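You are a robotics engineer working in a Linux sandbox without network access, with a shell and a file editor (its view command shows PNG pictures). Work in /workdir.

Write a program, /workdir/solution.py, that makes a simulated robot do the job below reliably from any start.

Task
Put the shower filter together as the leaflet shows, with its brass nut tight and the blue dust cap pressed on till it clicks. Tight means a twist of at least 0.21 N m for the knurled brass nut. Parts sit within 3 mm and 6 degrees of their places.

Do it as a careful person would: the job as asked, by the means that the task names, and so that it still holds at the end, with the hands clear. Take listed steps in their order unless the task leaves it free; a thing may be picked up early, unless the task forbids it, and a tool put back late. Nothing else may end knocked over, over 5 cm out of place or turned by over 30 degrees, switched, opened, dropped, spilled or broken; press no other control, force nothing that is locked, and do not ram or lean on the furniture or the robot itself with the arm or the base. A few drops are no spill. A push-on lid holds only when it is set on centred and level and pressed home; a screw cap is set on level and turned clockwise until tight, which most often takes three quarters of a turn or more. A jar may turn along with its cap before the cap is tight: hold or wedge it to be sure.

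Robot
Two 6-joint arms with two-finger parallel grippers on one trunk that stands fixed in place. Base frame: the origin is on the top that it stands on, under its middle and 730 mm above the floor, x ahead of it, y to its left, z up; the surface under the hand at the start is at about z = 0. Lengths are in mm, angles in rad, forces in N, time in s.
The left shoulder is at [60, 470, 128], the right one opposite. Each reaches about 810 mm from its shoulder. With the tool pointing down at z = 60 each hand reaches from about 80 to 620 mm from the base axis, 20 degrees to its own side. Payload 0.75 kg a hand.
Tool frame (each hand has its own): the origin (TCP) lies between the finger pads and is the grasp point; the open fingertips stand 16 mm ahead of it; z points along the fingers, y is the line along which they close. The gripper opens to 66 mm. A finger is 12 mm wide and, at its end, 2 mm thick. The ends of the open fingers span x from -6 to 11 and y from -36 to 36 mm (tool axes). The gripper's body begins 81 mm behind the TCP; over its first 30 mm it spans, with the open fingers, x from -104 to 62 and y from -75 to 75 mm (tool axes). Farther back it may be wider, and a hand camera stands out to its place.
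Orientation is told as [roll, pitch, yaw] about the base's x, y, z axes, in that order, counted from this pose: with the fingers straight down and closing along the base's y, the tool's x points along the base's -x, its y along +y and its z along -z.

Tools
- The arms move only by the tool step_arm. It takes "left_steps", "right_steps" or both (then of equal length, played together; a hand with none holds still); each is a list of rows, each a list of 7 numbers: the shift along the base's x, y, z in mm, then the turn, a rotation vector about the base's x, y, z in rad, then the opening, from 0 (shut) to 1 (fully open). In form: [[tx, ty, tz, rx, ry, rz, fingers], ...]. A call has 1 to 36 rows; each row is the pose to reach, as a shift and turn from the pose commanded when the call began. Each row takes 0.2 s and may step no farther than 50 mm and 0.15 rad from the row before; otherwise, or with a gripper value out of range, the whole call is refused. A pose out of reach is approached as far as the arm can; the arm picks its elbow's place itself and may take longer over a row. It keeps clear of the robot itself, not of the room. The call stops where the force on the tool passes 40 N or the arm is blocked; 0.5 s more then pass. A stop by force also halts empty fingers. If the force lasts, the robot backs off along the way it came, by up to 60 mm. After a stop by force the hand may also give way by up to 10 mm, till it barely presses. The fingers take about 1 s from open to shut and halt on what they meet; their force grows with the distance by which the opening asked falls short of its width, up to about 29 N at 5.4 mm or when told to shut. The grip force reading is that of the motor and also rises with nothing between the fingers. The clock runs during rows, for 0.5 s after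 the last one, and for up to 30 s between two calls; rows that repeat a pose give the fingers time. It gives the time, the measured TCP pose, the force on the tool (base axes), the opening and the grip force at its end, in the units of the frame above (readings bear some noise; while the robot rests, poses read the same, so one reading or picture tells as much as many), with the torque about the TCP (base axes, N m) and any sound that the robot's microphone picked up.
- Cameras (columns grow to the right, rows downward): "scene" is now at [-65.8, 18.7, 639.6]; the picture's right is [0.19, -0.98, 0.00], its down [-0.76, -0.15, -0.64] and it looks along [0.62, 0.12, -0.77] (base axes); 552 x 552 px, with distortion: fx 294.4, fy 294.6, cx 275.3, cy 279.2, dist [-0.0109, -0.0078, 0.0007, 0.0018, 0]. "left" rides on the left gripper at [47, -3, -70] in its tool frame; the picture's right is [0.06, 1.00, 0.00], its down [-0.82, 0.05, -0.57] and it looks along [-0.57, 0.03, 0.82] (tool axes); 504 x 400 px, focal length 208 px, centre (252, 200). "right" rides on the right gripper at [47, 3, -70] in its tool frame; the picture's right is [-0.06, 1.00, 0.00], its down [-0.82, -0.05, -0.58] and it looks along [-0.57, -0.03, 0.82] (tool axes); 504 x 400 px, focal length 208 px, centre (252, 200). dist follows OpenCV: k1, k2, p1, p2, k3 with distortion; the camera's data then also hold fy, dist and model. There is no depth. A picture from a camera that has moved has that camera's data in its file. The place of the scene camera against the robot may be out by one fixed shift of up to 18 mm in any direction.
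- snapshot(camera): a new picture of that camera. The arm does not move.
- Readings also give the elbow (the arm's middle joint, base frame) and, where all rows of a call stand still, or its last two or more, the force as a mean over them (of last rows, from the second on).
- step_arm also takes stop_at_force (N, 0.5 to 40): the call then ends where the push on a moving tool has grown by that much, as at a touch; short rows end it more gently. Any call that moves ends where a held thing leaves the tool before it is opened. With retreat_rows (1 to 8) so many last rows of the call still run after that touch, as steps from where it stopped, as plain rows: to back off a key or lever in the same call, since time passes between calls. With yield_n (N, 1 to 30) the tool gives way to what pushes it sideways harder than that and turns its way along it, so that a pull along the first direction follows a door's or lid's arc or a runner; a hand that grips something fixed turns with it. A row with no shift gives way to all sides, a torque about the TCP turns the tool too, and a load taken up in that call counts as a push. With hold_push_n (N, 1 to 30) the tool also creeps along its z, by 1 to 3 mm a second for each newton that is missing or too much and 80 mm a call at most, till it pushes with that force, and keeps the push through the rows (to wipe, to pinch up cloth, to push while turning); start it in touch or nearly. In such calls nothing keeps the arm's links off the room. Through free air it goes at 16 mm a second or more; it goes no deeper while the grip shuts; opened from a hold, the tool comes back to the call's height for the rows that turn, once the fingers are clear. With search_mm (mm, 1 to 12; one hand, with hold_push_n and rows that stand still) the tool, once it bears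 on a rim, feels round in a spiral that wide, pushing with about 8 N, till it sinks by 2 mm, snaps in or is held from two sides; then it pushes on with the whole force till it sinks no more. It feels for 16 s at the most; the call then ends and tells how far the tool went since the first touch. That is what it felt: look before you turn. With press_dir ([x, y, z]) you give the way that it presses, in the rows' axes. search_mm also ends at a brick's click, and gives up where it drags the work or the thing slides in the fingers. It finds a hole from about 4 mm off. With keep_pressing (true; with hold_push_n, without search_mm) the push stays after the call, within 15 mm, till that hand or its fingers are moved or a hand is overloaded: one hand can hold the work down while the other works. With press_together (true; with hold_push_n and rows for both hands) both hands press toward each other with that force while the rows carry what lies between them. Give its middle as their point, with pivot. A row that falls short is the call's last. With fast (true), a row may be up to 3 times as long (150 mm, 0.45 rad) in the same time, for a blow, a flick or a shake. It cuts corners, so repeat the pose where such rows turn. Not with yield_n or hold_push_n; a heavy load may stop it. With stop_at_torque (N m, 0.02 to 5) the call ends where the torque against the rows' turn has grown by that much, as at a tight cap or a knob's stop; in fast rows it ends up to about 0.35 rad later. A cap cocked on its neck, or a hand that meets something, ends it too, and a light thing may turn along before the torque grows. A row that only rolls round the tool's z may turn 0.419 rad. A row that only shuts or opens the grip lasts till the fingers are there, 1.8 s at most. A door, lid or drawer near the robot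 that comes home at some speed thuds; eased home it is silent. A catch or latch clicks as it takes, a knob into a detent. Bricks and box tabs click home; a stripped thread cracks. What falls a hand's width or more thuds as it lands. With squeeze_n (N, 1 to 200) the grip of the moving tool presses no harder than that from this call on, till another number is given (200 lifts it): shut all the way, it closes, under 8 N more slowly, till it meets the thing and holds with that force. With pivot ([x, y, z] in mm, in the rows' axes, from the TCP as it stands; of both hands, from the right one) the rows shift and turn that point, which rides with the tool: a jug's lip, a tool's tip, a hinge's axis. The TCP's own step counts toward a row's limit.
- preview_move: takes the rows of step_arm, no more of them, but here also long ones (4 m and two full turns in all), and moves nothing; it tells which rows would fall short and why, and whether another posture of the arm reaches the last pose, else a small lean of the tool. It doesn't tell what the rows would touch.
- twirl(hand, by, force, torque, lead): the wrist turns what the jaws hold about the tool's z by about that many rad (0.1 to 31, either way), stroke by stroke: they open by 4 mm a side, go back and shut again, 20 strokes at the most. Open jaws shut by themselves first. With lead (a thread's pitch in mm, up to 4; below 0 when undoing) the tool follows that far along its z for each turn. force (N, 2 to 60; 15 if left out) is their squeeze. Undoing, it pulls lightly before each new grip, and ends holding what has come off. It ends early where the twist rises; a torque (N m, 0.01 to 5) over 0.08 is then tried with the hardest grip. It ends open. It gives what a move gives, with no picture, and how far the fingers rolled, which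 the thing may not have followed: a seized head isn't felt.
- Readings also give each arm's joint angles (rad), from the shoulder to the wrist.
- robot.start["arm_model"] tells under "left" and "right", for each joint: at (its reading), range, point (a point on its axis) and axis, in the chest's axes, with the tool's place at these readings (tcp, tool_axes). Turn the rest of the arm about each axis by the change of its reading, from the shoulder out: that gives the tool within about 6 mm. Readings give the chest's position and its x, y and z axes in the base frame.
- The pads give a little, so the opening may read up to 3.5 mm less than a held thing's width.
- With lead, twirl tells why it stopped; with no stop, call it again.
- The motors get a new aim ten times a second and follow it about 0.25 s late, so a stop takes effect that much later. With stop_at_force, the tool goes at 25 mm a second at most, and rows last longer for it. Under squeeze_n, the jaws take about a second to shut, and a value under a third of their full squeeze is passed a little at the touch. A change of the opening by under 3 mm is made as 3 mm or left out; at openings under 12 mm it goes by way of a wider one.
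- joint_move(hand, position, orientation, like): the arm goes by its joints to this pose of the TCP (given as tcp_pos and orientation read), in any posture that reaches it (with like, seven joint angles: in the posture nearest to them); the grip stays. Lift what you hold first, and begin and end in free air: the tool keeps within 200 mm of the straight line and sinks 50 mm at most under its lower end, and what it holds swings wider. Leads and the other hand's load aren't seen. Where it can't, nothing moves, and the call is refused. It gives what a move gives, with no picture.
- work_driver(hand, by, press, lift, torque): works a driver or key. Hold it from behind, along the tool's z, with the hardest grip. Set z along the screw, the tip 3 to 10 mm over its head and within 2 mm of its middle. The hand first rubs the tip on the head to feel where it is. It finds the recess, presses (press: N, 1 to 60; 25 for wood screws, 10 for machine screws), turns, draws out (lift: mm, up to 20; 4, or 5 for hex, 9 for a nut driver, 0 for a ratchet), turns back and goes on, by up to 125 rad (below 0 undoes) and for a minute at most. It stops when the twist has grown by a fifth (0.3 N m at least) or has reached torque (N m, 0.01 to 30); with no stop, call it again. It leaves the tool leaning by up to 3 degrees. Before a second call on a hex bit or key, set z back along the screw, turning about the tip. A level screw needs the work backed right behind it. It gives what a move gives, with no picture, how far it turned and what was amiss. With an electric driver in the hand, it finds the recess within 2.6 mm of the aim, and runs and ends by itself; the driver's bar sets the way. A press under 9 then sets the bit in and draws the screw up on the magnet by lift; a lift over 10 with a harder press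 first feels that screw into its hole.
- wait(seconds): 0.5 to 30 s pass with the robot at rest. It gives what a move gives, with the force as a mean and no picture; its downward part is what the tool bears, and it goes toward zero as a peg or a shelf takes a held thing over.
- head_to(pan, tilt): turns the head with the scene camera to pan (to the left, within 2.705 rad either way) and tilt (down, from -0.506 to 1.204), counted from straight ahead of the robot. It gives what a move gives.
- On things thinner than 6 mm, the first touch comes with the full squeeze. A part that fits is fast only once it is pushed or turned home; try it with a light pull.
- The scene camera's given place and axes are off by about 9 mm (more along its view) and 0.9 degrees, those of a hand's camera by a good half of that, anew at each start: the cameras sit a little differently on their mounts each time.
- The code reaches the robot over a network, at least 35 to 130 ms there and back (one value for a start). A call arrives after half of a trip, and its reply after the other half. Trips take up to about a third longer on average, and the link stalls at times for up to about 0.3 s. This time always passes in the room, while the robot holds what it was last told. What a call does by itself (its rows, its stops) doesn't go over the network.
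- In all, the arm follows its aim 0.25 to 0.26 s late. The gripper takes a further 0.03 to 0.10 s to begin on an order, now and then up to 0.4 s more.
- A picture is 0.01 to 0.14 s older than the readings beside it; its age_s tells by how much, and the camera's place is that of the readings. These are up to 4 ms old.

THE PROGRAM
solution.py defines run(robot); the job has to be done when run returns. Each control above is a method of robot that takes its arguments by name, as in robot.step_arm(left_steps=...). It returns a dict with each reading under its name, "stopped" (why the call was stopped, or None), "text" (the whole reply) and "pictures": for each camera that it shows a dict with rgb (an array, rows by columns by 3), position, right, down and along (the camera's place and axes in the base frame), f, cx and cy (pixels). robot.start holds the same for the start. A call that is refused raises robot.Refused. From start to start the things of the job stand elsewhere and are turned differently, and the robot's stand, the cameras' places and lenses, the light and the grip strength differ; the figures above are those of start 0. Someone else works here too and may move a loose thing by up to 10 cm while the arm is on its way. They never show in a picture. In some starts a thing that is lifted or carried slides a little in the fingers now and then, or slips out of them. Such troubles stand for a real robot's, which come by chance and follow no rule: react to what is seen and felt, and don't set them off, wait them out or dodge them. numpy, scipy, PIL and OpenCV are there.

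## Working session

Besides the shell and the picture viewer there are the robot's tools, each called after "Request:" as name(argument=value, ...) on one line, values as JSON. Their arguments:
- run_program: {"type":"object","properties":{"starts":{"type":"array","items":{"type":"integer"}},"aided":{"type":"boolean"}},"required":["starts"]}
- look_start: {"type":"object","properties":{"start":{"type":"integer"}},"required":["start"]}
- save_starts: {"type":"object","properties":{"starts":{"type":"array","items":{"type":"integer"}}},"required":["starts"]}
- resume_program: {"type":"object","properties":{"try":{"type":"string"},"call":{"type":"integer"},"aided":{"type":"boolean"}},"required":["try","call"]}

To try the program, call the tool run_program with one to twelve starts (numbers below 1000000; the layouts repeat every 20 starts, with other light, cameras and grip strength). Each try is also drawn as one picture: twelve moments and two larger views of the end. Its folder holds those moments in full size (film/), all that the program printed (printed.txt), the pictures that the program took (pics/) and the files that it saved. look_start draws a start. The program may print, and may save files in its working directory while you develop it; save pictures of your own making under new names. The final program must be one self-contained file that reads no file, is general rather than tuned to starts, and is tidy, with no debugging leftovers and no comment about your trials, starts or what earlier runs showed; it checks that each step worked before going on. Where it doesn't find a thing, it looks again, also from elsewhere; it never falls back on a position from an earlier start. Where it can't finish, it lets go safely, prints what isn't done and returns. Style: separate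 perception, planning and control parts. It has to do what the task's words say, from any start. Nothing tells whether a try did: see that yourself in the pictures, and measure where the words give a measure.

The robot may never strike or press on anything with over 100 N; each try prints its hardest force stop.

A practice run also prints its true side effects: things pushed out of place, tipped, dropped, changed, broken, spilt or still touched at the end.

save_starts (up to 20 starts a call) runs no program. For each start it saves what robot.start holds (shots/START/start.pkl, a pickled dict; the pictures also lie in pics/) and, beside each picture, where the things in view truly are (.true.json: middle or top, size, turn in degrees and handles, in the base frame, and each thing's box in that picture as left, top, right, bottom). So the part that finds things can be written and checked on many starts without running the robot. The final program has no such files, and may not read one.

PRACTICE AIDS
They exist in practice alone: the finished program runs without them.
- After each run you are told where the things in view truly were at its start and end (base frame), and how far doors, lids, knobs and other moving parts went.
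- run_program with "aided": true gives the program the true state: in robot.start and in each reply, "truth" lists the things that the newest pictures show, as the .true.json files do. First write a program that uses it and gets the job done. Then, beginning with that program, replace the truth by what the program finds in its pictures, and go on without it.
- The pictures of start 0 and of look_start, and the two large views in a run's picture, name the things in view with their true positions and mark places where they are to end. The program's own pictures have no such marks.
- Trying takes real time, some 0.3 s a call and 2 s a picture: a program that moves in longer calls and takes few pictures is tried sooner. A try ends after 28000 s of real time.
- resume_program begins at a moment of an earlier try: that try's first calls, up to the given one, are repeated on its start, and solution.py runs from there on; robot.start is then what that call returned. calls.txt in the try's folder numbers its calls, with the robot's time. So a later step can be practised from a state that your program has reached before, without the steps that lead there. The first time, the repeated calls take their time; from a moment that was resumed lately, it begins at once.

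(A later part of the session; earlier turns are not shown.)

```bash
cd /workdir; cat src/a_*.py src/b_*.py src/c_*.py
```

```text
"""Puts the shower filter together: stacks its parts on the post, tightens the nut, presses the cap on.

Lengths are in mm and angles in rad. A pose is a 4 x 4 matrix; a motion is a shift and a
rotation vector, six numbers. The file has these parts: geometry, models of the things and
of the robot, perception, planning, control, and the job itself.
"""
import itertools
from dataclasses import dataclass
from functools import partial

import cv2
import numpy as np
from scipy.sparse.csgraph import dijkstra
from scipy.spatial.transform import Rotation

RANDOM = np.random.default_rng(0)
X, Y, Z = np.eye(3)


class Trouble(Exception):
    """A step did not work out."""


class Blocked(Trouble):
    """An arm has no way to its goal."""


class Stopped(Trouble):
    """A move was cut short."""


MISHAPS = Trouble, np.linalg.LinAlgError


# ----------------------------------------------------------------------------------------
# Geometry
# ----------------------------------------------------------------------------------------

def pose_of(position=(0, 0, 0), turn=(0, 0, 0)):
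    """Pose(s) from position(s) and rotation vector(s)."""
    position, turn = np.broadcast_arrays(np.asarray(position, float), np.asarray(turn, float))
    pose = np.zeros(turn.shape[:-1] + (4, 4))
    rotation = Rotation.from_rotvec(turn.reshape(-1, 3).copy()).as_matrix()
    pose[..., :3, :3] = rotation.reshape(turn.shape + (3,))
    pose[..., :3, 3] = position
    pose[..., 3, 3] = 1
    return pose


def turned(axis, angle):
    return pose_of(turn=np.multiply.outer(angle, axis))


def moved(motion):
    return pose_of(motion[..., :3], motion[..., 3:])


def shifted(pose, shift):
    """The pose shifted along the axes of the frame that it is given in."""
    return pose_of(shift) @ pose


def inverse(pose):
    return np.linalg.inv(pose)


def turn_of(rotation):
    return Rotation.from_matrix(rotation[:3, :3]).as_rotvec()


def motion_between(start, end):
    """The motion, in the axes of start, that takes it to end."""
    step = inverse(start) @ end
    return np.r_[step[:3, 3], turn_of(step)]


def place(pose, points):
    """Points given in the pose's frame, in the frame that the pose is given in."""
    return points @ np.swapaxes(pose[..., :3, :3], -1, -2) + pose[..., None, :3, 3]


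def adjoint(pose):
    """Matrix that restates a small motion of the pose's frame in the outer frame."""
    rotation = pose[:3, :3]
    lever = np.cross(pose[:3, 3], rotation.T).T
    return np.block([[rotation, lever], [np.zeros((3, 3)), rotation]])


def length(vectors):
    return np.linalg.norm(vectors, axis=-1)


def unit(vectors):
    return vectors / np.maximum(length(vectors), 1e-9)[..., None]


def heading(angle):
    """Level unit vector(s) at that angle from x."""
    return np.stack([np.cos(angle), np.sin(angle), np.zeros_like(angle, float)], -1)


# ----------------------------------------------------------------------------------------
# Models of the things
# ----------------------------------------------------------------------------------------

@dataclass(frozen=True)
class Solid:
    """A cylinder about z between two heights; with half_width, a box of that footprint."""
    radius: float
    low: float
    high: float
    half_width: float = 0.0

    def distance(self, points):
        """Distance of points from the surface, negative inside."""
        if self.half_width:
            beyond = [abs(points[..., 0]) - self.radius, abs(points[..., 1]) - self.half_width]
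        else:
            beyond = [length(points[..., :2]) - self.radius]
        beyond.append(np.maximum(self.low - points[..., 2], points[..., 2] - self.high))
        beyond = np.stack(beyond, -1)
        return length(np.maximum(beyond, 0)) + np.minimum(beyond.max(-1), 0)

    def hides(self, points, eye, margin):
        """Which points lie behind or inside the solid, grown by margin, for that eye."""
        rays = eye - points
        slabs = [(2, self.low - margin, self.high + margin)]
        enter, leave = np.zeros(len(points)), np.ones(len(points))
        radius = self.radius + margin
        with np.errstate(all="ignore"):
            if self.half_width:
                width = self.half_width + margin
                slabs += [(0, -radius, radius), (1, -width, width)]
            else:
                square = (rays[:, :2] ** 2).sum(1)
                middle = -(points[:, :2] * rays[:, :2]).sum(1) / square
                half = np.sqrt(middle ** 2 - ((points[:, :2] ** 2).sum(1) - radius ** 2) / square)
                enter, leave = np.maximum(enter, middle - half), np.minimum(leave, middle + half)
            for axis, low, high in slabs:
                ends = (np.array([[low], [high]]) - points[:, axis]) / rays[:, axis]
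                enter, leave = np.maximum(enter, ends.min(0)), np.minimum(leave, ends.max(0))
        return enter < leave

    def ring(self, count, scale, margin, heights):
        """Points round the solid: its outline times scale, plus margin."""
        way = heading(np.arange(count) * 2.39996)
        size = np.array([self.radius, self.half_width or self.radius, 0])
        if self.half_width:
            way /= abs(way).max(1, keepdims=True)
        return way * (size * np.reshape(scale, (-1, 1)) + margin) + np.outer(heights, Z)

    def silhouette(self, eye):
        """The straight edges that part the solid from its background, as pairs of ends."""
        if not self.half_width:
            if length(eye[:2]) < 1.1 * self.radius:
                return []
            angles = np.arctan2(eye[1], eye[0]) + np.arccos(self.radius / length(eye[:2])) * np.array([-1, 1])
            return [(foot + self.low * Z, foot + self.high * Z) for foot in self.radius * heading(angles)]
        edges, size = [], np.array([self.radius, self.half_width, 0])
        for out in (X, -X, Y, -Y):
            middle = out * size + (self.low if out @ (eye - out * size) > 0 else self.high) * Z
            half = 0.9 * np.cross(Z, out) * size
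            edges.append((middle - half, middle + half))
        return edges


@dataclass(frozen=True)
class Mark:
    """What tells a part's ends apart: at one end alone, the tones at two radii differ by more than contrast."""
    on_top: bool
    radii: tuple
    contrast: float


class Shape:
    """Solids, circular edges (radius, height) and the colour by which a thing is known.

    The ends of a two-ended shape look alike; it may go on either way up unless it is threaded.
    """

    def __init__(self, colour, solids, rims=(), two_ended=False, threaded=False, mark=None, error=0.1, knurl=0.0):
        self.colour, self.solids, self.mark, self.knurl = colour, [Solid(*solid) for solid in solids], mark, knurl
        self.two_ended, self.either_way = two_ended, two_ended and not threaded
        self.error = error * np.array([1, 1, 1, 0.005, 0.005, 0.005])
        self.height = max(solid.high for solid in self.solids)
        self.rims = [*rims, *((r, self.height - z) for r, z in rims if two_ended)]
        body = self.solids[0]
        self.radius, self.round = body.radius, not body.half_width
        self.middle, self.upended = pose_of((body.low + body.high) / 2 * Z), pose_of(self.height * Z, np.pi * X)
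        share = (np.arange(48) + 0.5) / 48
        middle, depth, levels = self.middle[2, 3], body.high - body.low, share * 17 % 1 - 0.5
        margin = 2 + 0.3 * min(body.radius, 40) + 0.3 * min(depth, 25)
        self.inner = body.ring(48, 0.45 + 0.47 * np.sqrt(share), 0, middle + 0.8 * depth * levels)
        self.outer = body.ring(48, 1, margin, middle + (depth + margin * self.round) * levels)

    def centre(self, pose):
        return (pose @ self.middle)[..., :3, 3]

    def fills(self, gap):
        """Whether shut fingers that read this gap have the shape between them."""
        return -4.5 < gap - 2 * self.radius < 2.5

    def ends(self, pose):
        """The pose and, if that serves as well, the same turned end for end."""
        return [pose] + [pose @ self.upended] * self.either_way

    def pivot(self, pose):
        """A frame at the centre with the outer frame's axes, as the shape at that pose sees it."""
        return inverse(pose) @ pose_of(self.centre(pose))

    def edges(self, eye, pixel):
        """Points along the edges, about three pixels apart, and the edges' directions there."""
        lines = [edge for solid in self.solids for edge in solid.silhouette(eye)]
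        samples = [sample_line(start, end, 3 * pixel) for start, end in lines]
        for radius, height in self.rims:
            count = int(np.clip(2 * radius / pixel, 10, 90))
            out = heading(np.arange(count) * 2 * np.pi / count)
            samples.append((radius * out + height * Z, np.cross(Z, out)))
        points, directions = map(np.concatenate, zip(*samples))
        seen = ~self.hides(points, eye, -0.3)
        return points[seen], directions[seen]

    def surround(self, eye):
        """The outer points that the eye sees beside the shape, neither before nor behind it."""
        return self.outer[~self.hides(2 * self.outer - eye, eye, 1.5)]

    def hides(self, points, eye, margin):
        return np.any([solid.hides(points, eye, margin) for solid in self.solids], axis=0)

    def distance(self, points):
        return np.min([solid.distance(points) for solid in self.solids], axis=0)


class Leaflet(Shape):
    """The leaning sheet. Only its lower half stands out, against the table."""

    def __init__(self):
        super().__init__("white", [(148.5, -2, 0, 210)], error=4.0)
        self.inner, self.outer = (cloud[cloud[:, 0] < 0] for cloud in (self.inner, self.outer))

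    def edges(self, eye, pixel):
        points, directions = super().edges(eye, pixel)
        return points[points[:, 0] < 0], directions[points[:, 0] < 0]


def sample_line(start, end, spacing):
    count = int(np.clip(length(end - start) / spacing, 1, 40))
    share = (np.arange(count)[:, None] + 0.5) / count
    return start + share * (end - start), np.tile(unit(end - start), (count, 1))


def cartridge(colour):
    return Shape(colour, [(21.6, 0, 23.9)], [(21.6, 0), (6.5, 0)], two_ended=True)


BASE, SIEVE, WHITE, BLACK, ORANGE, SLEEVE, TOP, NUT, CAP, LEAFLET = (
    "filter base", "sieve disc", "white cartridge", "black cartridge", "orange cartridge",
    "clear sleeve", "chrome top", "brass nut", "blue cap", "leaflet")
BOARDS = ("board", "other board")
BOARD_HEIGHT, PLATE_HEIGHT, POST_HEIGHT, LEAFLET_LEAN = 8.0, 8.0, 166.0, 0.47

SHAPES = {
    LEAFLET: Leaflet(),
    BASE: Shape("steel", [(44, 3.9, 8, 44), (30.2, 8, 33), (23.8, 33, 37.9), (6.2, 38, 141), (5.4, 141, 166)],
                [(29.1, 34.7), (23.8, 37.9), (6, 164.2), (5, 166)]),
    **{name: Shape("board", [(95, 0, BOARD_HEIGHT, 95)], error=1.0) for name in BOARDS},
    SIEVE: Shape("teal", [(22, 0, 10)], [(22, 10), (19.1, 10), (9.4, 10), (6.5, 10), (22, 0), (6.5, 0)],
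                 mark=Mark(True, (8, 14), 0.3)),
    BLACK: cartridge("black"),
    ORANGE: cartridge("orange"),
    CAP: Shape("blue", [(9.8, 0, 13.2), (8.4, 13.2, 14.9)], [(9.7, 0), (9.9, 13.2), (8.4, 14.9), (6.2, 0)],
               mark=Mark(False, (2.4, 7.6), 0.55)),
    WHITE: cartridge("white"),
    TOP: Shape("chrome", [(29.1, 5, 15.7), (22, 0, 1.6), (23.5, 1.6, 5), (26.2, 15.7, 19)],
               [(29.1, 4.9), (29.1, 15.8), (26.1, 19), (6.5, 19), (23.5, 1.6), (22, 0), (7.7, 0)]),
    SLEEVE: Shape("clear", [(27.9, 0, 94)], [(27.9, 0), (24.1, 0)], two_ended=True),
    NUT: Shape("brass", [(14.9, 0, 11.9)], [(14.9, 0), (6.2, 0)], two_ended=True, threaded=True, knurl=0.6),
}

# The parts in the leaflet's order, each with the height at which its underside comes to rest on the post.
SEATS = {SIEVE: 38.5, WHITE: 48.5, BLACK: 72.5, ORANGE: 96.5, SLEEVE: 34.6, TOP: 123.6, NUT: 152.3, CAP: 158.5}
NUT_TIGHT_HEIGHT = 142.4

# The sleeve passes the post freely; it has to find its way over the cartridges and the base's collar.
MOUTHS = {SLEEVE: (120.5, 38.5)}

# Colours, as means and spreads of (lightness, red over green, green over blue), all
# logarithmic and counted from the colour of the table.
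USUAL_TABLE = np.log([140, 102, 74])
COLOURS = {
    "table": [((0, 0, 0), (0.17, 0.04, 0.06)), ((-0.45, 0, 0), (0.3, 0.06, 0.08))],
    "board": [((0.15, -0.055, 0.085), (0.16, 0.025, 0.04))],
    "grey": [((0.1, -0.24, -0.25), (0.6, 0.05, 0.06))],
    "white": [((0.58, -0.23, -0.24), (0.18, 0.05, 0.07))],
    "steel": [((0.35, -0.25, -0.26), (0.3, 0.05, 0.06))],
    "chrome": [((0.2, -0.24, -0.26), (0.5, 0.06, 0.07)), ((0.1, -0.15, -0.19), (0.4, 0.05, 0.06))],
    "clear": [((0.04, -0.24, -0.19), (0.14, 0.08, 0.09)), ((0.2, -0.36, -0.31), (0.17, 0.05, 0.05))],
    "teal": [((-0.05, -1.0, -0.38), (0.3, 0.4, 0.12)), ((0.1, -0.45, -0.3), (0.2, 0.12, 0.07))],
    "black": [((-0.9, -0.25, -0.3), (0.35, 0.09, 0.11)), ((-1.7, -0.25, -0.3), (0.4, 0.15, 0.15))],
    "orange": [((0.05, 0.27, 0.37), (0.28, 0.08, 0.13))],
    "brass": [((-0.1, 0, 0.6), (0.45, 0.09, 0.28)), ((-0.85, 0.24, 1.08), (0.25, 0.06, 0.12))],
    "blue": [((-0.1, -0.66, -0.75), (0.4, 0.22, 0.17))],
}

# What a colour has to be told from, where that isn't just the two woods.
WOODS = "table", "board"
RIVALS = {"board": ["table"], "teal": [*WOODS, "grey"]}


# ----------------------------------------------------------------------------------------
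# Model of the robot
# ----------------------------------------------------------------------------------------

SIDES = ("left", "right")
TOOL_DOWN = turned(Y, np.pi)
FULL_GAP = 66.0

UPPER_ARM = np.array([59.5, 0.0, 300.0])
FOREARM, WRIST_TO_TCP = 300.0, 199.7
JOINT_AXES = np.array([Z, Y, Y, Z, Y, Z])
LINKS = pose_of([0 * Z, 0 * Z, UPPER_ARM, 0 * Z, FOREARM * Z, 0 * Z, WRIST_TO_TCP * Z])
JOINT_LOW = np.array([-2.6, -1.5, 0.42, -2.6, 0.25, -2.9])
JOINT_HIGH = np.array([2.6, 1.15, 2.9, 2.6, 2.1, 2.9])


def link_poses(joints):
    """Poses of the six joints and of the tool, seen from the shoulder."""
    pose, poses = np.eye(4), []
    for index, axis in enumerate(JOINT_AXES):
        pose = pose @ LINKS[index] @ turned(axis, joints[..., index])
        poses.append(pose)
    return poses + [pose @ LINKS[-1]]


def joint_motions(joints):
    """The tool's pose, and the motion that each joint gives it, about the shoulder (6 x 6)."""
    *links, tool = link_poses(joints)
    columns = [adjoint(link)[:, 3:] @ axis for link, axis in zip(links, JOINT_AXES)]
    return tool, np.array(columns).T


def joints_for(tool):
    """Joint angles, elbow up, for tool pose(s) seen from the shoulder; a stretched arm if out of reach."""
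    wrist = tool[..., :3, 3] - WRIST_TO_TCP * tool[..., :3, 2]
    span, upper = length(wrist), length(UPPER_ARM)
    crook = np.arctan2(UPPER_ARM[0], UPPER_ARM[2])
    bend = np.arccos(np.clip((span ** 2 - upper ** 2 - FOREARM ** 2) / (2 * upper * FOREARM), -1, 1))
    swing = np.arctan2(wrist[..., 1], wrist[..., 0])
    lean = (np.arctan2(length(wrist[..., :2]), wrist[..., 2]) - crook
            - np.arctan2(FOREARM * np.sin(bend), upper + FOREARM * np.cos(bend)))
    elbow = bend + crook
    hand = turned(Y, -lean - elbow) @ turned(Z, -swing) @ tool
    return np.stack([swing, lean, elbow, np.arctan2(hand[..., 1, 2], hand[..., 0, 2]),
                     np.arccos(np.clip(hand[..., 2, 2], -1, 1)),
                     np.arctan2(hand[..., 2, 1], -hand[..., 2, 0])], -1)


def joint_room(joints):
    """Distance to the nearest joint limit or singular posture; negative outside."""
    return np.minimum(joints - JOINT_LOW, JOINT_HIGH - joints).min(-1)


def dipped(joints, depth):
    """The joint angles once the shoulder alone has lowered the tool by that much."""
    return joints + np.eye(6)[1] * depth / length(link_poses(joints)[-1][:2, 3])


def shoulder_pose(start, side):
    return pose_of(np.add(start["chest position"], start["arm_model"][side]["point"][1]))


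def read_tool(reading, side):
    turn = Rotation.from_euler("xyz", reading[side + "_orientation"]).as_rotvec()
    return pose_of(reading[side + "_tcp_pos"], turn) @ TOOL_DOWN


def read_camera(picture):
    pose = pose_of(picture["position"])
    axes = np.column_stack([picture["right"], picture["down"], picture["along"]])
    pose[:3, :3] = Rotation.from_matrix(axes).as_matrix()
    return pose


class Fingers:
    """The two fingers at one opening, as a shape that the hand's camera can be set by."""
    colour, middle, mark, knurl = "black", np.eye(4), None, 0.0
    error = np.array([0.2, 0.2, 0.2, 0.001, 0.001, 0.001])
    EDGES = np.array([[(6.2, -0.2, 14.8), (1.1, -0.2, 14.9)],
                      [(-0.6, 0.0, 14.3), (-22.0, 6.0, -43.2)],
                      [(11.4, 8.5, 3.0), (17.1, 21.5, -25.9)]])
    CORNERS = np.array([(8, -0.2, 15), (-0.6, -0.3, 17), (11, 7.6, 5), (18.2, 24, -31.4), (-26, 7, -54),
                        (26, 30, -50), (-26, 40, -54)])

    def __init__(self, gap):
        def both(points):
            return [(points + gap / 2 * Y) * [1, sign, 1] for sign in (1, -1)]
        self.lines, self.corners = np.concatenate(both(self.EDGES)), both(self.CORNERS)
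        rim = np.concatenate([np.linspace(*edge, 10) for edge in self.EDGES[1:]])
        inward = 3 * unit(self.EDGES[1:].mean((0, 1)) - rim)
        self.inner, self.outer = np.concatenate(both(rim + inward)), np.concatenate(both(rim - inward))

    def edges(self, eye, pixel):
        return tuple(map(np.concatenate, zip(*(sample_line(*line, 4 * pixel) for line in self.lines))))

    def surround(self, eye):
        return self.outer


def box_corners(*ranges):
    return np.array(list(itertools.product(*ranges)), float)


def rod_corners(radius, low, high):
    ring = radius * heading(np.arange(8) * np.pi / 4)
    return np.concatenate([ring + low * Z, ring + high * Z])


# Rough hulls of an arm, each with the index of the link that carries it (None: the shoulder).
ARM_HULLS = [(None, rod_corners(105, -128, -105)), (None, rod_corners(68, -128, 30)),
             (1, box_corners((-25, 25), (-45, 45), (0, 320))), (1, box_corners((0, 85), (-45, 45), (270, 330))),
             (2, box_corners((-28, 28), (-40, 40), (0, 320)))]
HAND_HULLS = [(6, box_corners((-28, 28), (-76, 76), (-108, -50))), (6, box_corners((-108, 0), (-26, 26), (-138, -92))),
              (6, box_corners((25, 66), (-18, 18), (-92, -56))), (6, box_corners((-42, 42), (-42, 42), (-215, -100)))]
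HEAD_POST = Solid(48, 0, 650)


def other_side(side):
    return SIDES[side == SIDES[0]]
```

```bash
cd /workdir; cat src/f_*.py src/h_*.py
```

```text
# ----------------------------------------------------------------------------------------
# Control
# ----------------------------------------------------------------------------------------

GRIP_FORCE = 20


class Lag:
    """Learns by how much a command has to lead an arm's joints: a linear Kalman filter.

    The unknowns, six of each: the error in the pose that the robot is thought to aim at, and
    each joint's constant sag, its sag under gravity, and the half width of its friction.
    """

    MEAN = np.r_[np.zeros(6), np.array([0, 5, -5, 0, 0, 0, 0, -15, 10, 0, -10, 0, 3, 17, 8, 3, 3, 3]) * 1e-3]
    SIGMA = np.r_[3, 3, 7, 0, 0, 0, np.array([3, 12, 12, 6, 8, 4, 0, 20, 15, 10, 10, 0, 1.5, 5, 4, 1.5, 2, 2]) * 1e-3]
    DRIFT = np.r_[1, 1, 1, 0, 0, 0, np.array([1, 4, 4, 1.5, 3, 2]) * 1e-3]      # of aim and sag, in a long move
    WANDER = np.r_[0.1, 0.1, 0.1, 0, 0, 0, np.full(6, 3e-4)]                    # and in any move

    def __init__(self):
        self.mean, self.covariance = self.MEAN.copy(), np.diag(self.SIGMA ** 2)

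    @staticmethod
    def effects(joints, way):
        tool, motions = joint_motions(joints)
        at_tool, at_hand = (adjoint(pose_of(-point)) @ motions for point in place(tool, np.outer([0, -110], Z)))
        return np.hstack([np.linalg.inv(at_tool), np.eye(6), np.diag(-at_hand[2] / 400), np.diag(way)])

    def lead(self, joints, way=np.zeros(6)):
        return self.effects(joints, way) @ self.mean

    def learn(self, joints, way, miss, travel):
        """Takes in how far moving joints fell short and resting ones crept; returns the correction of the aim."""
        creep = np.clip(1.5 * miss, -0.004, 0.004) * (way == 0) * (abs(miss) > 8e-4)
        self.covariance[:12, :12] += np.diag(self.DRIFT ** 2 * min(travel, 1) + self.WANDER ** 2)
        self.covariance[6:12, 6:12] += np.diag(creep ** 2)
        telling = (way != 0) | (creep != 0)
        miss = np.where(way == 0, creep + miss - np.clip(miss, -0.008, 0.008), miss)[telling]
        effects = self.effects(joints, way)[telling]
        spread = effects @ self.covariance @ effects.T + 0.002 ** 2 * np.eye(len(effects))
        spread *= max(1, miss @ np.linalg.solve(spread, miss) / 60)
        gain = self.covariance @ effects.T @ np.linalg.inv(spread)
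        self.mean += gain @ miss
        self.covariance -= gain @ effects @ self.covariance
        error, self.mean[:6] = self.mean[:6].copy(), 0
        return error


class Arm:
    """Moves one arm by joint angles, making up for its sag and for its joints' friction."""

    JITTER = np.array([1.5, 4, 5, 1.5, 1.5, 1.5]) * 1e-3
    STIFFNESS = 280e3       # N mm per rad, about the shoulder
    MAX_ROWS = 36

    def __init__(self, robot, world, side):
        self.robot, self.world, self.side = robot, world, side
        self.opening, self.reading, self.lag, self.sounds = 1.0, robot.start, Lag(), ""
        self.aim = shifted(TOOL_DOWN, np.add(robot.start[side + "_tcp_pos"], 4 * Z))

    @property
    def joints(self):
        return self.world.joints(self.side)

    @property
    def tool(self):
        return self.world.tool(self.side)

    def send(self, rows, aim, **options):
        """Runs rows of shifts and turns; raises Trouble if they are cut short or the load is lost."""
        world, side, load = self.world, self.side, self.world.held[self.side]
        steps = [[*map(float, row), self.opening] for row in rows]
        try:
            self.reading = reading = self.robot.step_arm(**{side + "_steps": steps}, **options)
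        except self.robot.Refused as refusal:
            raise Trouble(f"the {side} arm refused to move ({refusal})") from refusal
        world.note(reading)
        self.sounds += str(reading.get("heard", ""))
        self.aim = aim
        stop = reading["stopped"] or "out of reach" * ("out of reach" in reading["text"])
        if stop:
            self.rebase()
        if load and not SHAPES[load].fills(world.gaps[side]):
            world.release(side)
            raise Trouble(f"the {load} slipped out of the {side} hand")
        if stop:
            raise Stopped(f"the {side} arm was stopped ({stop})")

    def rebase(self):
        """The robot has changed its aim by itself: it now lies near the measured pose."""
        self.aim = self.world.shoulders[self.side] @ link_poses(self.joints)[-1]
        self.lag.covariance[:6, :6] += np.diag([5, 5, 9, 0.02, 0.02, 0.02]) ** 2

    def play(self, commands, **options):
        """Commands these joint angles in turn, with rows in between where a step is too long."""
        aims, goals = [], self.world.shoulders[self.side] @ link_poses(np.array(commands))[-1]
        for start, end in itertools.pairwise([self.aim, *goals]):
            motion = motion_between(start, end)
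            count = int(max(length(motion[:3]) / 45, length(motion[3:]) / 0.148)) + 1
            aims += list(start @ moved(np.outer(np.arange(1, count + 1) / count, motion)))
        for first in range(0, len(aims), self.MAX_ROWS):
            batch = aims[first:first + self.MAX_ROWS]
            rows = [[*(aim - self.aim)[:3, 3], *turn_of(aim @ inverse(self.aim))] for aim in batch]
            self.send(rows, batch[-1], **options)

    def follow(self, path, learn=True, **options):
        """Runs through the joint angles, leading each joint by its friction, and ends at ease."""
        start, way, ways = self.joints, np.zeros(6), []
        for step in np.diff([start, *path], axis=0):
            way = np.where(abs(step) > 3e-4, np.sign(step), way)
            ways.append(way)
        stations = [(start, 0.8 * ways[0]), *zip(path, ways), (path[-1], way), (path[-1], 0 * way)]
        self.play([joints + self.lag.lead(joints, way) for joints, way in stations], **options)
        if learn:
            error = self.lag.learn(path[-1], way, path[-1] - self.joints, abs(path[-1] - start).max())
            self.aim = pose_of(self.aim[:3, 3] - error[:3], turn_of(pose_of(turn=-error[3:]) @ self.aim))

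    def travel(self, waypoints):
        """Goes through the waypoints, straight in joint angles, easing in and out of each leg."""
        path = []
        for start, end in itertools.pairwise([self.joints, *waypoints]):
            tools = link_poses(np.linspace(start, end, 9))[-1]
            steps = np.array([motion_between(*pair) for pair in itertools.pairwise(tools)])
            count = int(8 * max(length(steps[:, :3]).max() / 26, length(steps[:, 3:]).max() / 0.1)) + 3
            pace = np.minimum(np.minimum(np.arange(count) + 1, count - np.arange(count)), 2)
            path += list(start + np.outer(np.cumsum(pace) / pace.sum(), end - start))
        self.follow(np.array(path))

    def line(self, tool, step=8.0, learn=True):
        """Goes straight to the pose, by that many mm a row."""
        start = self.tool
        motion = motion_between(start, tool)
        count = int(max(length(motion[:3]) / step, length(motion[3:]) / 0.08)) + 1
        path = self.world.joints_at(self.side, start @ moved(np.outer(np.arange(1, count + 1) / count, motion)))
        if not (joint_room(path) > -0.2).all():
            raise Trouble(f"the {self.side} arm can't reach its goal")
        self.follow(path, learn)

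    def dip(self, depth):
        """Lowers the tool by the shoulder alone, so that no other joint's friction sways it."""
        count = int(abs(depth) / 3) + 1
        self.follow(np.linspace(self.joints, dipped(self.joints, depth), count + 1)[1:], learn=False)

    def roll(self, angle, **options):
        """Turns the last joint to that angle."""
        count = int(abs(angle - self.joints[5]) / 0.14) + 1
        self.follow(np.linspace(self.joints, [*self.joints[:5], angle], count + 1)[1:], learn=False, **options)

    def wring(self, angle, torque):
        """Rolls to that angle, but only until the twist has grown by torque; tells whether it did."""
        try:
            self.roll(angle, stop_at_torque=torque)
        except Stopped:
            if "torque" not in str(self.reading["stopped"]):
                raise
            return True
        return False

    def settle(self, goal, frame=np.eye(4), tolerance=(0.4, 0.4, 1.0, 0.015, 0.015, 0.04)):
        """Brings a frame that rides on the tool to the goal, with as few joints as will do."""
        weights = 1 / np.array(tolerance)
        subsets = np.array(list(itertools.product([0, 1], repeat=6))[1:])
        for attempt in range(7):
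            error = motion_between(goal, self.tool @ frame) * weights
            if error @ error < (1.5 if attempt < 3 else 3):
                break
            flange, motions = joint_motions(self.joints + self.world.belief.values[self.side, "joints"])
            effects = weights[:, None] * (adjoint(inverse(flange @ frame)) @ motions) * subsets[:, None]
            pulls = error @ effects
            steps = -np.linalg.solve(effects.swapaxes(1, 2) @ effects + np.eye(6) / 0.05 ** 2, pulls[..., None])[..., 0]
            cost = (pulls * steps).sum(1) + ((effects * self.JITTER) ** 2).sum((1, 2))
            step = steps[cost.argmin()]
            self.follow([self.joints + step * min(1, 0.06 / abs(step).max())])

    def grip(self, gap, force=GRIP_FORCE):
        """Opens or shuts the fingers."""
        self.opening = gap / FULL_GAP
        self.send(np.zeros((2, 6)), self.aim, squeeze_n=force)

    def press(self, force, way, keep=False):
        """Pushes that way on what the fingertips touch; with keep, until the arm next moves.

        The robot's aim then lies beyond the tool by as much as the arm gives under the load.
        """
        self.send(np.zeros((12, 6)), self.aim, hold_push_n=force, press_dir=way.tolist(), keep_pressing=keep)
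        self.rebase()
        give = length(link_poses(self.joints)[-1][:2, 3]) ** 2 / self.STIFFNESS
        self.aim = shifted(self.aim, way * give * self.reading[self.side + "_force"][2])

    def shove(self):
        """Adds a short, brisk push down to a held one; the arm's stop on force may end it."""
        rows = np.outer([-8, -16, -24], np.r_[Z, 0, 0, 0])
        self.send(rows, shifted(self.aim, rows[-1, :3]))

    @property
    def arc(self):
        """The way that the tool goes when the shoulder alone lowers it."""
        before, after = (link_poses(dipped(self.joints, depth))[-1][:3, 3] for depth in (0, 1))
        return unit(after - before)

    @property
    def twist(self):
        """The torque, in N m, against a clockwise turn of the tool that points down."""
        return self.reading[self.side + "_torque"][2]


def run(robot):
    job = Job(robot)
    try:
        job.run()
    except MISHAPS as trouble:
        print(f"Gave up: {trouble}. Not done: {'; '.join(title for title, _ in job.steps)}.")
    try:
        job.persist(job.stand_clear)
    except MISHAPS as trouble:
        print(f"The hands are not clear: {trouble}.")
```

```bash
cd /workdir; cat src/g_*.py
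```

```text
# ----------------------------------------------------------------------------------------
# The job
# ----------------------------------------------------------------------------------------

ATTEMPTS, TRIES_PER_GRIP = 12, 3
HEAD_POSES = (0.0, 0.95), (0.6, 0.9), (-0.6, 0.9)
SWEEP = np.array([(320, 130, 0), (320, 400, 0), (170, 200, 0), (480, 250, 0)])
NUDGES = 1.1 * np.array([0 * X, 0 * X, X, -X, Y, -Y])      # aims beside the post's axis, for one try each
BASE_PUSH, HARDEST_GRIP, CAP_PUSHES = 18, 200, (12, 17, 22, 26, 30)

# Twists in N m: where the nut begins to bite, and what it has to bear twice over. That is the
# 0.21 that count as tight, with room for the wrist's friction and the reading's noise.
BITING, TIGHT = 0.17, 0.31
SHORT_STROKE = 0.06 * np.arange(1, 11)


class Rig:
    """The two arms with their cameras: gets about, and finds things."""

    def __init__(self, robot):
        self.robot, self.world = robot, World(robot)
        self.planner = Planner(self.world)
        self.arms = {side: Arm(robot, self.world, side) for side in SIDES}

    def go(self, side, joints):
        if not abs(joints - self.world.joints(side)).max() < 0.03:
            self.arms[side].travel(self.planner.route(side, joints))

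    def reach(self, side, tool):
        """Brings the tool to that pose, with the other arm out of the way."""
        self.park(other_side(side))
        self.go(side, self.world.joints_at(side, tool))

    def parked(self, side):
        return abs(self.world.joints(side) - self.planner.parking(side)).max() < 0.1

    def park(self, *sides):
        for side in itertools.filterfalse(self.parked, sides):
            try:
                self.go(side, self.planner.parking(side))
            except Blocked:
                for first in (other_side(side), side):
                    self.go(first, self.planner.parking(first))

    def rise(self, side):
        """Lifts the hand clear: straight up as far as the arm reaches, and then by the shoulder."""
        arm, (lift, straight) = self.arms[side], self.planner.way_up(side)
        if straight > 2:
            arm.line(shifted(arm.tool, straight * Z), 12)
        if lift > straight + 2:
            arm.dip(straight - lift)

    def look(self, side, anew=None, slack=None):
        return self.world.snapshot(side).review(anew, slack)

    def confirm(self, sides, *names):
        """Looks with these hands; raises Trouble unless the base and the parts are about where they were."""
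        before, seen = self.world.pose(BASE), set()
        for side in sides:
            # From the hand that holds it, too little of the clear sleeve shows to overrule the other hand.
            seen |= self.look(side, slack=dict.fromkeys(seen & {SLEEVE}))
        if not seen & {BASE, *self.world.stack}:
            self.world.studied.discard(BASE)
            raise Trouble("the base doesn't show where it should be")
        for name in names:
            if name not in seen:
                raise Trouble(f"the {name} doesn't show where it should be")
        change = motion_between(before, self.world.pose(BASE))
        if length(change[:3]) > 20 or length(change[3:]) > 0.35:
            raise Trouble("the base has been moved")

    def view(self, side, point, distance):
        """Points the hand's camera at that point; tells whether it could."""
        tool = self.planner.viewpoint(side, point, distance)
        if tool is not None:
            self.reach(side, tool)
        return tool is not None

    def watch(self, side):
        """Points the hand's camera at the post from aside; tells whether it could."""
        joints = self.planner.lookout(side)
        if joints is None:
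            return False
        if not self.world.held[side] and self.world.gaps[side] < 55:
            self.arms[side].grip(FULL_GAP)
        try:
            self.go(side, joints)
        except Blocked:
            return False
        return True

    def study(self, name, side):
        """Looks at a thing from close by; tells whether it was made out."""
        if name == BASE:
            self.park(other_side(side))
            return self.watch(side) and BASE in self.look(side)
        return self.view(side, self.world.centre(name), 150) and name in self.look(side, anew=name)

    def sightings(self, name):
        """Looks for a thing from ever new places, and yields each time that it seems to show."""
        if name in self.world.located:
            yield
        for pan, tilt in HEAD_POSES:
            self.park(*SIDES)
            self.world.turn_head(pan, tilt)
            if self.world.snapshot("scene").find(name):
                yield
        for side, spot in itertools.product(SIDES, SWEEP):
            spot = spot * [1, np.sign(self.world.shoulders[side][1, 3]), 1]
            if self.view(side, spot, 200) and self.world.snapshot(side).find(name):
                yield

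    def locate(self, name):
        """Makes sure that a hand's camera has made the thing out."""
        if name in self.world.studied:
            return
        for _ in self.sightings(name):
            if any(self.study(name, side) for side in self.world.sides_near(name)):
                return
            self.world.lose(name)
        raise Trouble(f"the {name} is nowhere to be seen")

    def survey(self):
        """Finds all things with the head's camera, then lets the hands' cameras look closer."""
        world = self.world
        for side in SIDES:
            Sight(world, side, self.robot.start["pictures"][side]).set_camera()
            self.arms[side].travel([self.planner.parking(side)])
        sight = world.snapshot("scene")
        for name in SHAPES:
            sight.find(name)
        self.locate(BASE)
        for side in world.sides_near(BASE):
            if side != world.sides_near(BASE)[0]:
                self.study(BASE, side)
            for name in SEATS:
                if name in world.located - world.studied and world.sides_near(name)[0] == side:
                    self.study(name, side)

    def from_above(self):
        return sorted(SIDES, key=lambda side: -self.world.tool(side)[2, 3])

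    def withdraw(self):
        """Lets go of all that isn't carried and lifts the hands clear, the higher one first."""
        for side in self.from_above():
            if not self.arms[side].opening and not self.world.held[side]:
                self.arms[side].grip(min(self.world.gaps[side] + 14, FULL_GAP))
            self.rise(side)


class Job(Rig):
    """The assembly. Each step checks its outcome and raises Trouble if that is amiss."""

    def __init__(self, robot):
        super().__init__(robot)
        self.twists, self.tries_left = [0.0, 0.0], TRIES_PER_GRIP
        self.steps = [("find the parts", self.survey),
                      *((f"put the {name} on", partial(self.mount, name)) for name in SEATS if name != CAP),
                      ("tighten the nut", self.tighten),
                      ("let go of the nut", self.stand_clear),
                      ("press the cap on", self.press_cap)]

    def run(self):
        """Works through the steps; those that are left in the list are not done."""
        while self.steps:
            self.persist(self.steps[0][1])
            del self.steps[0]

    def persist(self, step):
        for attempt in range(ATTEMPTS):
            try:
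                if attempt:
                    self.withdraw()
                return step()
            except MISHAPS:
                if attempt == ATTEMPTS - 1:
                    raise

    def stand_clear(self):
        """Sets down what is still carried and takes both arms away from the work."""
        for side, name in self.world.held.items():
            if name:
                self.set_down(name, side, self.planner.resting_place(name, side))
        self.withdraw()
        self.park(*self.from_above())

    # Taking and placing

    def fetch(self, name):
        """Takes the part from the table, or off the post; returns the hand that has it."""
        world, shape = self.world, SHAPES[name]
        self.locate(name)
        pick = self.planner.pick(name)
        if not pick:
            world.lose(name)
            raise Trouble(f"neither hand can take the {name} where it is")
        side, arm = pick.side, self.arms[pick.side]
        arm.grip(open_gap(shape))
        self.reach(side, shifted(pick.tool, HOVER * Z))
        on_table = world.belief.parents[name] is None
        for lift, anew in ((18, name if on_table else None), (0, None)):
            if name not in self.look(side, anew, {name: SHOVED}):
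                world.studied.discard(name)
                raise Trouble(f"the {name} doesn't show where it was")
            if not pick.adjust(shape, world.pose(name)) or not self.planner.allows(name, pick):
                raise Trouble(f"the {name} lies otherwise than it seemed")
            arm.line(shifted(pick.tool, lift * Z), 6)
            arm.settle(shifted(pick.tool, lift * Z), tolerance=(1, 0.8, 0.8 + lift / 15, 0.03, 0.03, 0.06))
        arm.grip(0)
        if not shape.fills(world.gaps[side]):
            raise Trouble(f"the fingers missed the {name}")
        world.take(name, side, pick.gripped(arm.tool))
        self.tries_left = TRIES_PER_GRIP
        self.rise(side)
        self.look(side)
        return side

    def set_down(self, name, side, pose):
        world, arm = self.world, self.arms[side]
        self.reach(side, shifted(pose, HOVER * Z) @ world.grip(name))
        self.look(side)
        arm.line(shifted(pose, 7 * Z) @ world.grip(name), 6)
        arm.settle(shifted(pose, Z), inverse(world.grip(name)), (2, 2, 0.7, 0.03, 0.03, 0.1))
        world.release(side)
        arm.grip(open_gap(SHAPES[name]))
        arm.line(shifted(arm.tool, HOVER * Z))
        self.look(side, anew=name)

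    def mount(self, name):
        """Brings the part from wherever it is to its seat on the base, with a new grip if one won't do."""
        world = self.world
        self.locate(BASE)
        if name in world.at_post and self.seated(name, world.sides_near(BASE)):
            return
        for _ in range(3):
            side = world.holder(name) or self.fetch(name)
            frame, cost = self.planner.seating(name, side, world.grip(name))
            if np.isfinite(cost) and self.tries_left:
                self.tries_left -= 1
                self.thread(name, side, frame)
                if not self.seated(name, [other_side(side), side]):
                    raise Trouble(f"the {name} doesn't sit on its seat")
                return
            self.set_down(name, side, self.planner.resting_place(name, side))
        raise Trouble(f"no grip takes the {name} to the post")

    def align(self, name, eyes, frame, mouth, nudge):
        """Brings the held part by sight to where a dip of the shoulder takes it into the mouth."""
        world, arm = self.world, self.arms[self.world.holder(name)]

        def poised(least, most):
            entering = world.joints_at(arm.side, world.on_post(frame, mouth) @ pose_of(nudge) @ world.grip(name))
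            gap = np.clip(world.from_post(name)[2] - mouth, least, most)
            return world.links_at(arm.side, dipped(entering, -gap))[-1] @ inverse(world.grip(name))

        play = 2 if name == SLEEVE else 1
        if world.from_post(name)[2] > mouth + 20:
            arm.line(poised(7, 7) @ world.grip(name), 5)
        for _ in range(5):
            if length(motion_between(poised(4, 7), world.pose(name))[3:5]) > 0.13:
                raise Trouble(f"the {name} has slid in the fingers")
            arm.settle(poised(4, 7), inverse(world.grip(name)), (0.3 * play, 0.3 * play, 2, 0.02, 0.02, 0.5))
            world.loosen(name, 0.2 * GRIPPED)
            self.confirm(eyes, name)
            if length((poised(0, 20) - world.pose(name))[:2, 3]) < 0.55 * play:
                return

    def enter(self, name, eyes, frame, mouth):
        """Takes the held part over a mouth; where it bears on the rim, lifts it and aims anew."""
        world, arm = self.world, self.arms[self.world.holder(name)]
        inside = (mouth + max(mouth - 8, SEATS[name])) / 2
        for nudge in NUDGES:
            self.align(name, eyes, frame, mouth, nudge)
            arm.dip(world.from_post(name)[2] - inside + 5)
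            world.loosen(name, 0.5 * GRIPPED)
            self.confirm(eyes)
            if world.from_post(name)[2] < inside and length(world.from_post(name)[:2]) < 3:
                return
            arm.dip(world.from_post(name)[2] - mouth - 6)
            world.loosen(name, 0.5 * GRIPPED)
            world.loosen(BASE, JOLTED)
            self.confirm(eyes, name)
        raise Trouble(f"the {name} doesn't slide on")

    def thread(self, name, side, frame):
        """Slides the held part, turned like the frame, down the post and lets it go."""
        world, arm, other = self.world, self.arms[side], other_side(side)
        self.reach(side, world.on_post(frame, ENTRY) @ world.grip(name))
        eyes = [other] * self.watch(other) + [side]
        self.confirm(eyes, name)
        for mouth in MOUTHS.get(name, [POST_HEIGHT]):
            self.enter(name, eyes, frame, mouth)
        height = self.planner.release_height(name, side, frame)
        if height < world.from_post(name)[2] - 1.5:
            arm.line(world.on_post(frame, height) @ world.grip(name), learn=False)
        world.release(side)
        arm.grip(open_gap(SHAPES[name]))
        self.rise(side)

    def seated(self, name, sides):
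        """Looks with one hand after the other; tells whether the part is seen to sit on its seat."""
        world = self.world
        world.loosen(BASE, JOLTED)
        for side in sides:
            if self.watch(side) and world.snapshot(side).find_on_post(name):
                above = world.from_post(name)[2] - SEATS[name]
                if above < -5:      # a nut that is upside down slides past the thread
                    world.put(name, world.pose(name) @ SHAPES[name].upended, THREADED, BASE)
                elif above < 2.2:
                    world.stack.append(name)
                if not 2.2 <= above < 6:
                    return name in world.stack
            self.park(side)
        return False

    # The nut and the cap

    def hold_base(self, side):
        """Pins the base's plate to the table with the fingertips of that hand."""
        world, arm = self.world, self.arms[side]
        tool, gap = self.planner.holding(side)
        arm.grip(max(gap, NUT_GAP))
        self.reach(side, shifted(world.pose(BASE) @ tool, 25 * Z) @ pose_of(-25 * Z))
        self.confirm([side])
        arm.grip(gap)
        arm.line(shifted(world.pose(BASE) @ tool, 5 * Z), 6)
        arm.settle(shifted(world.pose(BASE) @ tool, 4 * Z), tolerance=(1.5, 1.5, 1.5, 0.03, 0.03, 0.02))
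        arm.line(world.pose(BASE) @ tool, 2, learn=False)
        arm.press(BASE_PUSH, arm.arc, keep=True)

    def grip_nut(self, side, aside):
        """Takes hold of the nut, that far along the pads from the wrist's axis; returns its way left to go."""
        world, arm = self.world, self.arms[side]
        for _ in range(3):
            world.loosen(BASE, JOLTED)
            world.loosen(NUT, [0, 0, 2, 0, 0, 0])
            self.confirm([side], NUT)
            way_left = world.from_post(NUT)[2] - NUT_TIGHT_HEIGHT
            height = NUT_TIGHT_HEIGHT + NUT_GRIP + max(way_left - 2.5, 0)
            goal = world.on_post(arm.tool @ TOOL_DOWN, height) @ TOOL_DOWN @ pose_of(-aside * X)
            if length((goal - arm.tool)[:3, 3]) < 6:
                break
            arm.line(goal, 4)
        arm.settle(goal, tolerance=(0.45, 0.45, 1.1, 0.015, 0.015, 1))
        arm.grip(0, HARDEST_GRIP)
        if not SHAPES[NUT].fills(world.gaps[side]):
            raise Trouble("the fingers missed the nut")
        return way_left

    def spin_nut(self, side, last):
        """One long stroke, near the seat in small steps; tells whether the nut bit on the way."""
        arm = self.arms[side]
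        near_seat = self.grip_nut(side, 0.7) < 2.2
        start, count = arm.tool, 1 + near_seat * int((last - arm.joints[5]) / 0.25)
        for angle in np.linspace(arm.joints[5], last, count + 1)[1:]:
            if arm.wring(angle, BITING) or arm.twist > BITING or length((arm.tool - start)[:2, 3]) > 2.5:
                return True
        return False

    def pull_nut(self, side):
        """One short stroke in tiny steps that notes the twists; tells whether the nut bites.

        Under load the nut rolls along the pads, so it is taken in their middle.
        """
        arm, twists = self.arms[side], []
        way_left = self.grip_nut(side, PAD[0])
        start = arm.tool
        for angle in arm.joints[5] + SHORT_STROKE:
            arm.roll(angle)
            twists.append(arm.twist)
            if arm.twist > TIGHT and way_left > 2.5:
                raise Trouble(f"the nut sticks {way_left:.0f} mm above its seat")
            self.twists.append(arm.twist)
            if self.tight() or length((arm.tool - start)[:2, 3]) > 2.2:
                break
        return max(twists) > 0.8 * BITING

    def tight(self):
        return sorted(self.twists)[-2] > TIGHT

    def screw_down(self, side, first, last):
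        """Turns the nut, stroke by stroke between those angles of the wrist, until it is tight."""
        arm, biting = self.arms[side], False
        for _ in range(int(10 * 2 * np.pi / (last - first)) + 10):
            biting = self.pull_nut(side) if biting else self.spin_nut(side, last)
            arm.grip(NUT_GAP)
            if self.tight():
                return
            if not biting or arm.joints[5] + SHORT_STROKE[-1] > last:
                arm.roll(first)
        raise Trouble("the nut doesn't get tight")

    def tighten(self):
        world = self.world
        self.locate(BASE)
        side = self.planner.turning()
        self.hold_base(other_side(side))
        first, last = self.planner.stroke(side)
        self.arms[side].grip(NUT_GAP)
        above = world.joints_at(side, world.pose(BASE) @ pose_of((SEATS[NUT] + NUT_GRIP + 12) * Z) @ TOOL_DOWN)
        self.go(side, np.r_[above[:5], first])
        self.screw_down(side, first, last)
        print(f"The nut is tight: it bore a twist of {max(self.twists):.2f} N m.")

    def press_cap(self):
        world = self.world
        self.mount(CAP)
        side, tool = self.planner.pressing()
        arm = self.arms[side]
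        if not self.clicked():
            arm.grip(NUT_GAP)
            self.reach(side, shifted(world.pose(BASE) @ tool, 18 * Z))
            self.confirm([side], CAP)
            arm.grip(0)
            arm.line(shifted(world.pose(BASE) @ tool, 5 * Z), 3)
            arm.settle(shifted(world.pose(BASE) @ tool, 4 * Z), tolerance=(0.8, 0.8, 1, 0.03, 0.03, 1))
            arm.line(world.pose(BASE) @ tool, 2, learn=False)
            for force in CAP_PUSHES:
                if not self.clicked():
                    arm.press(force, -Z)
            if not self.clicked():
                arm.shove()
            arm.line(shifted(arm.tool, 30 * Z))
            arm.grip(NUT_GAP)
        if not self.clicked():
            raise Trouble("the cap doesn't click")
        if not self.seated(CAP, [side, other_side(side)]):
            raise Trouble("the cap doesn't sit on its seat")
        print("The cap has clicked home.")

    def clicked(self):
        return any(word in arm.sounds for arm in self.arms.values() for word in ("snap", "click"))
```

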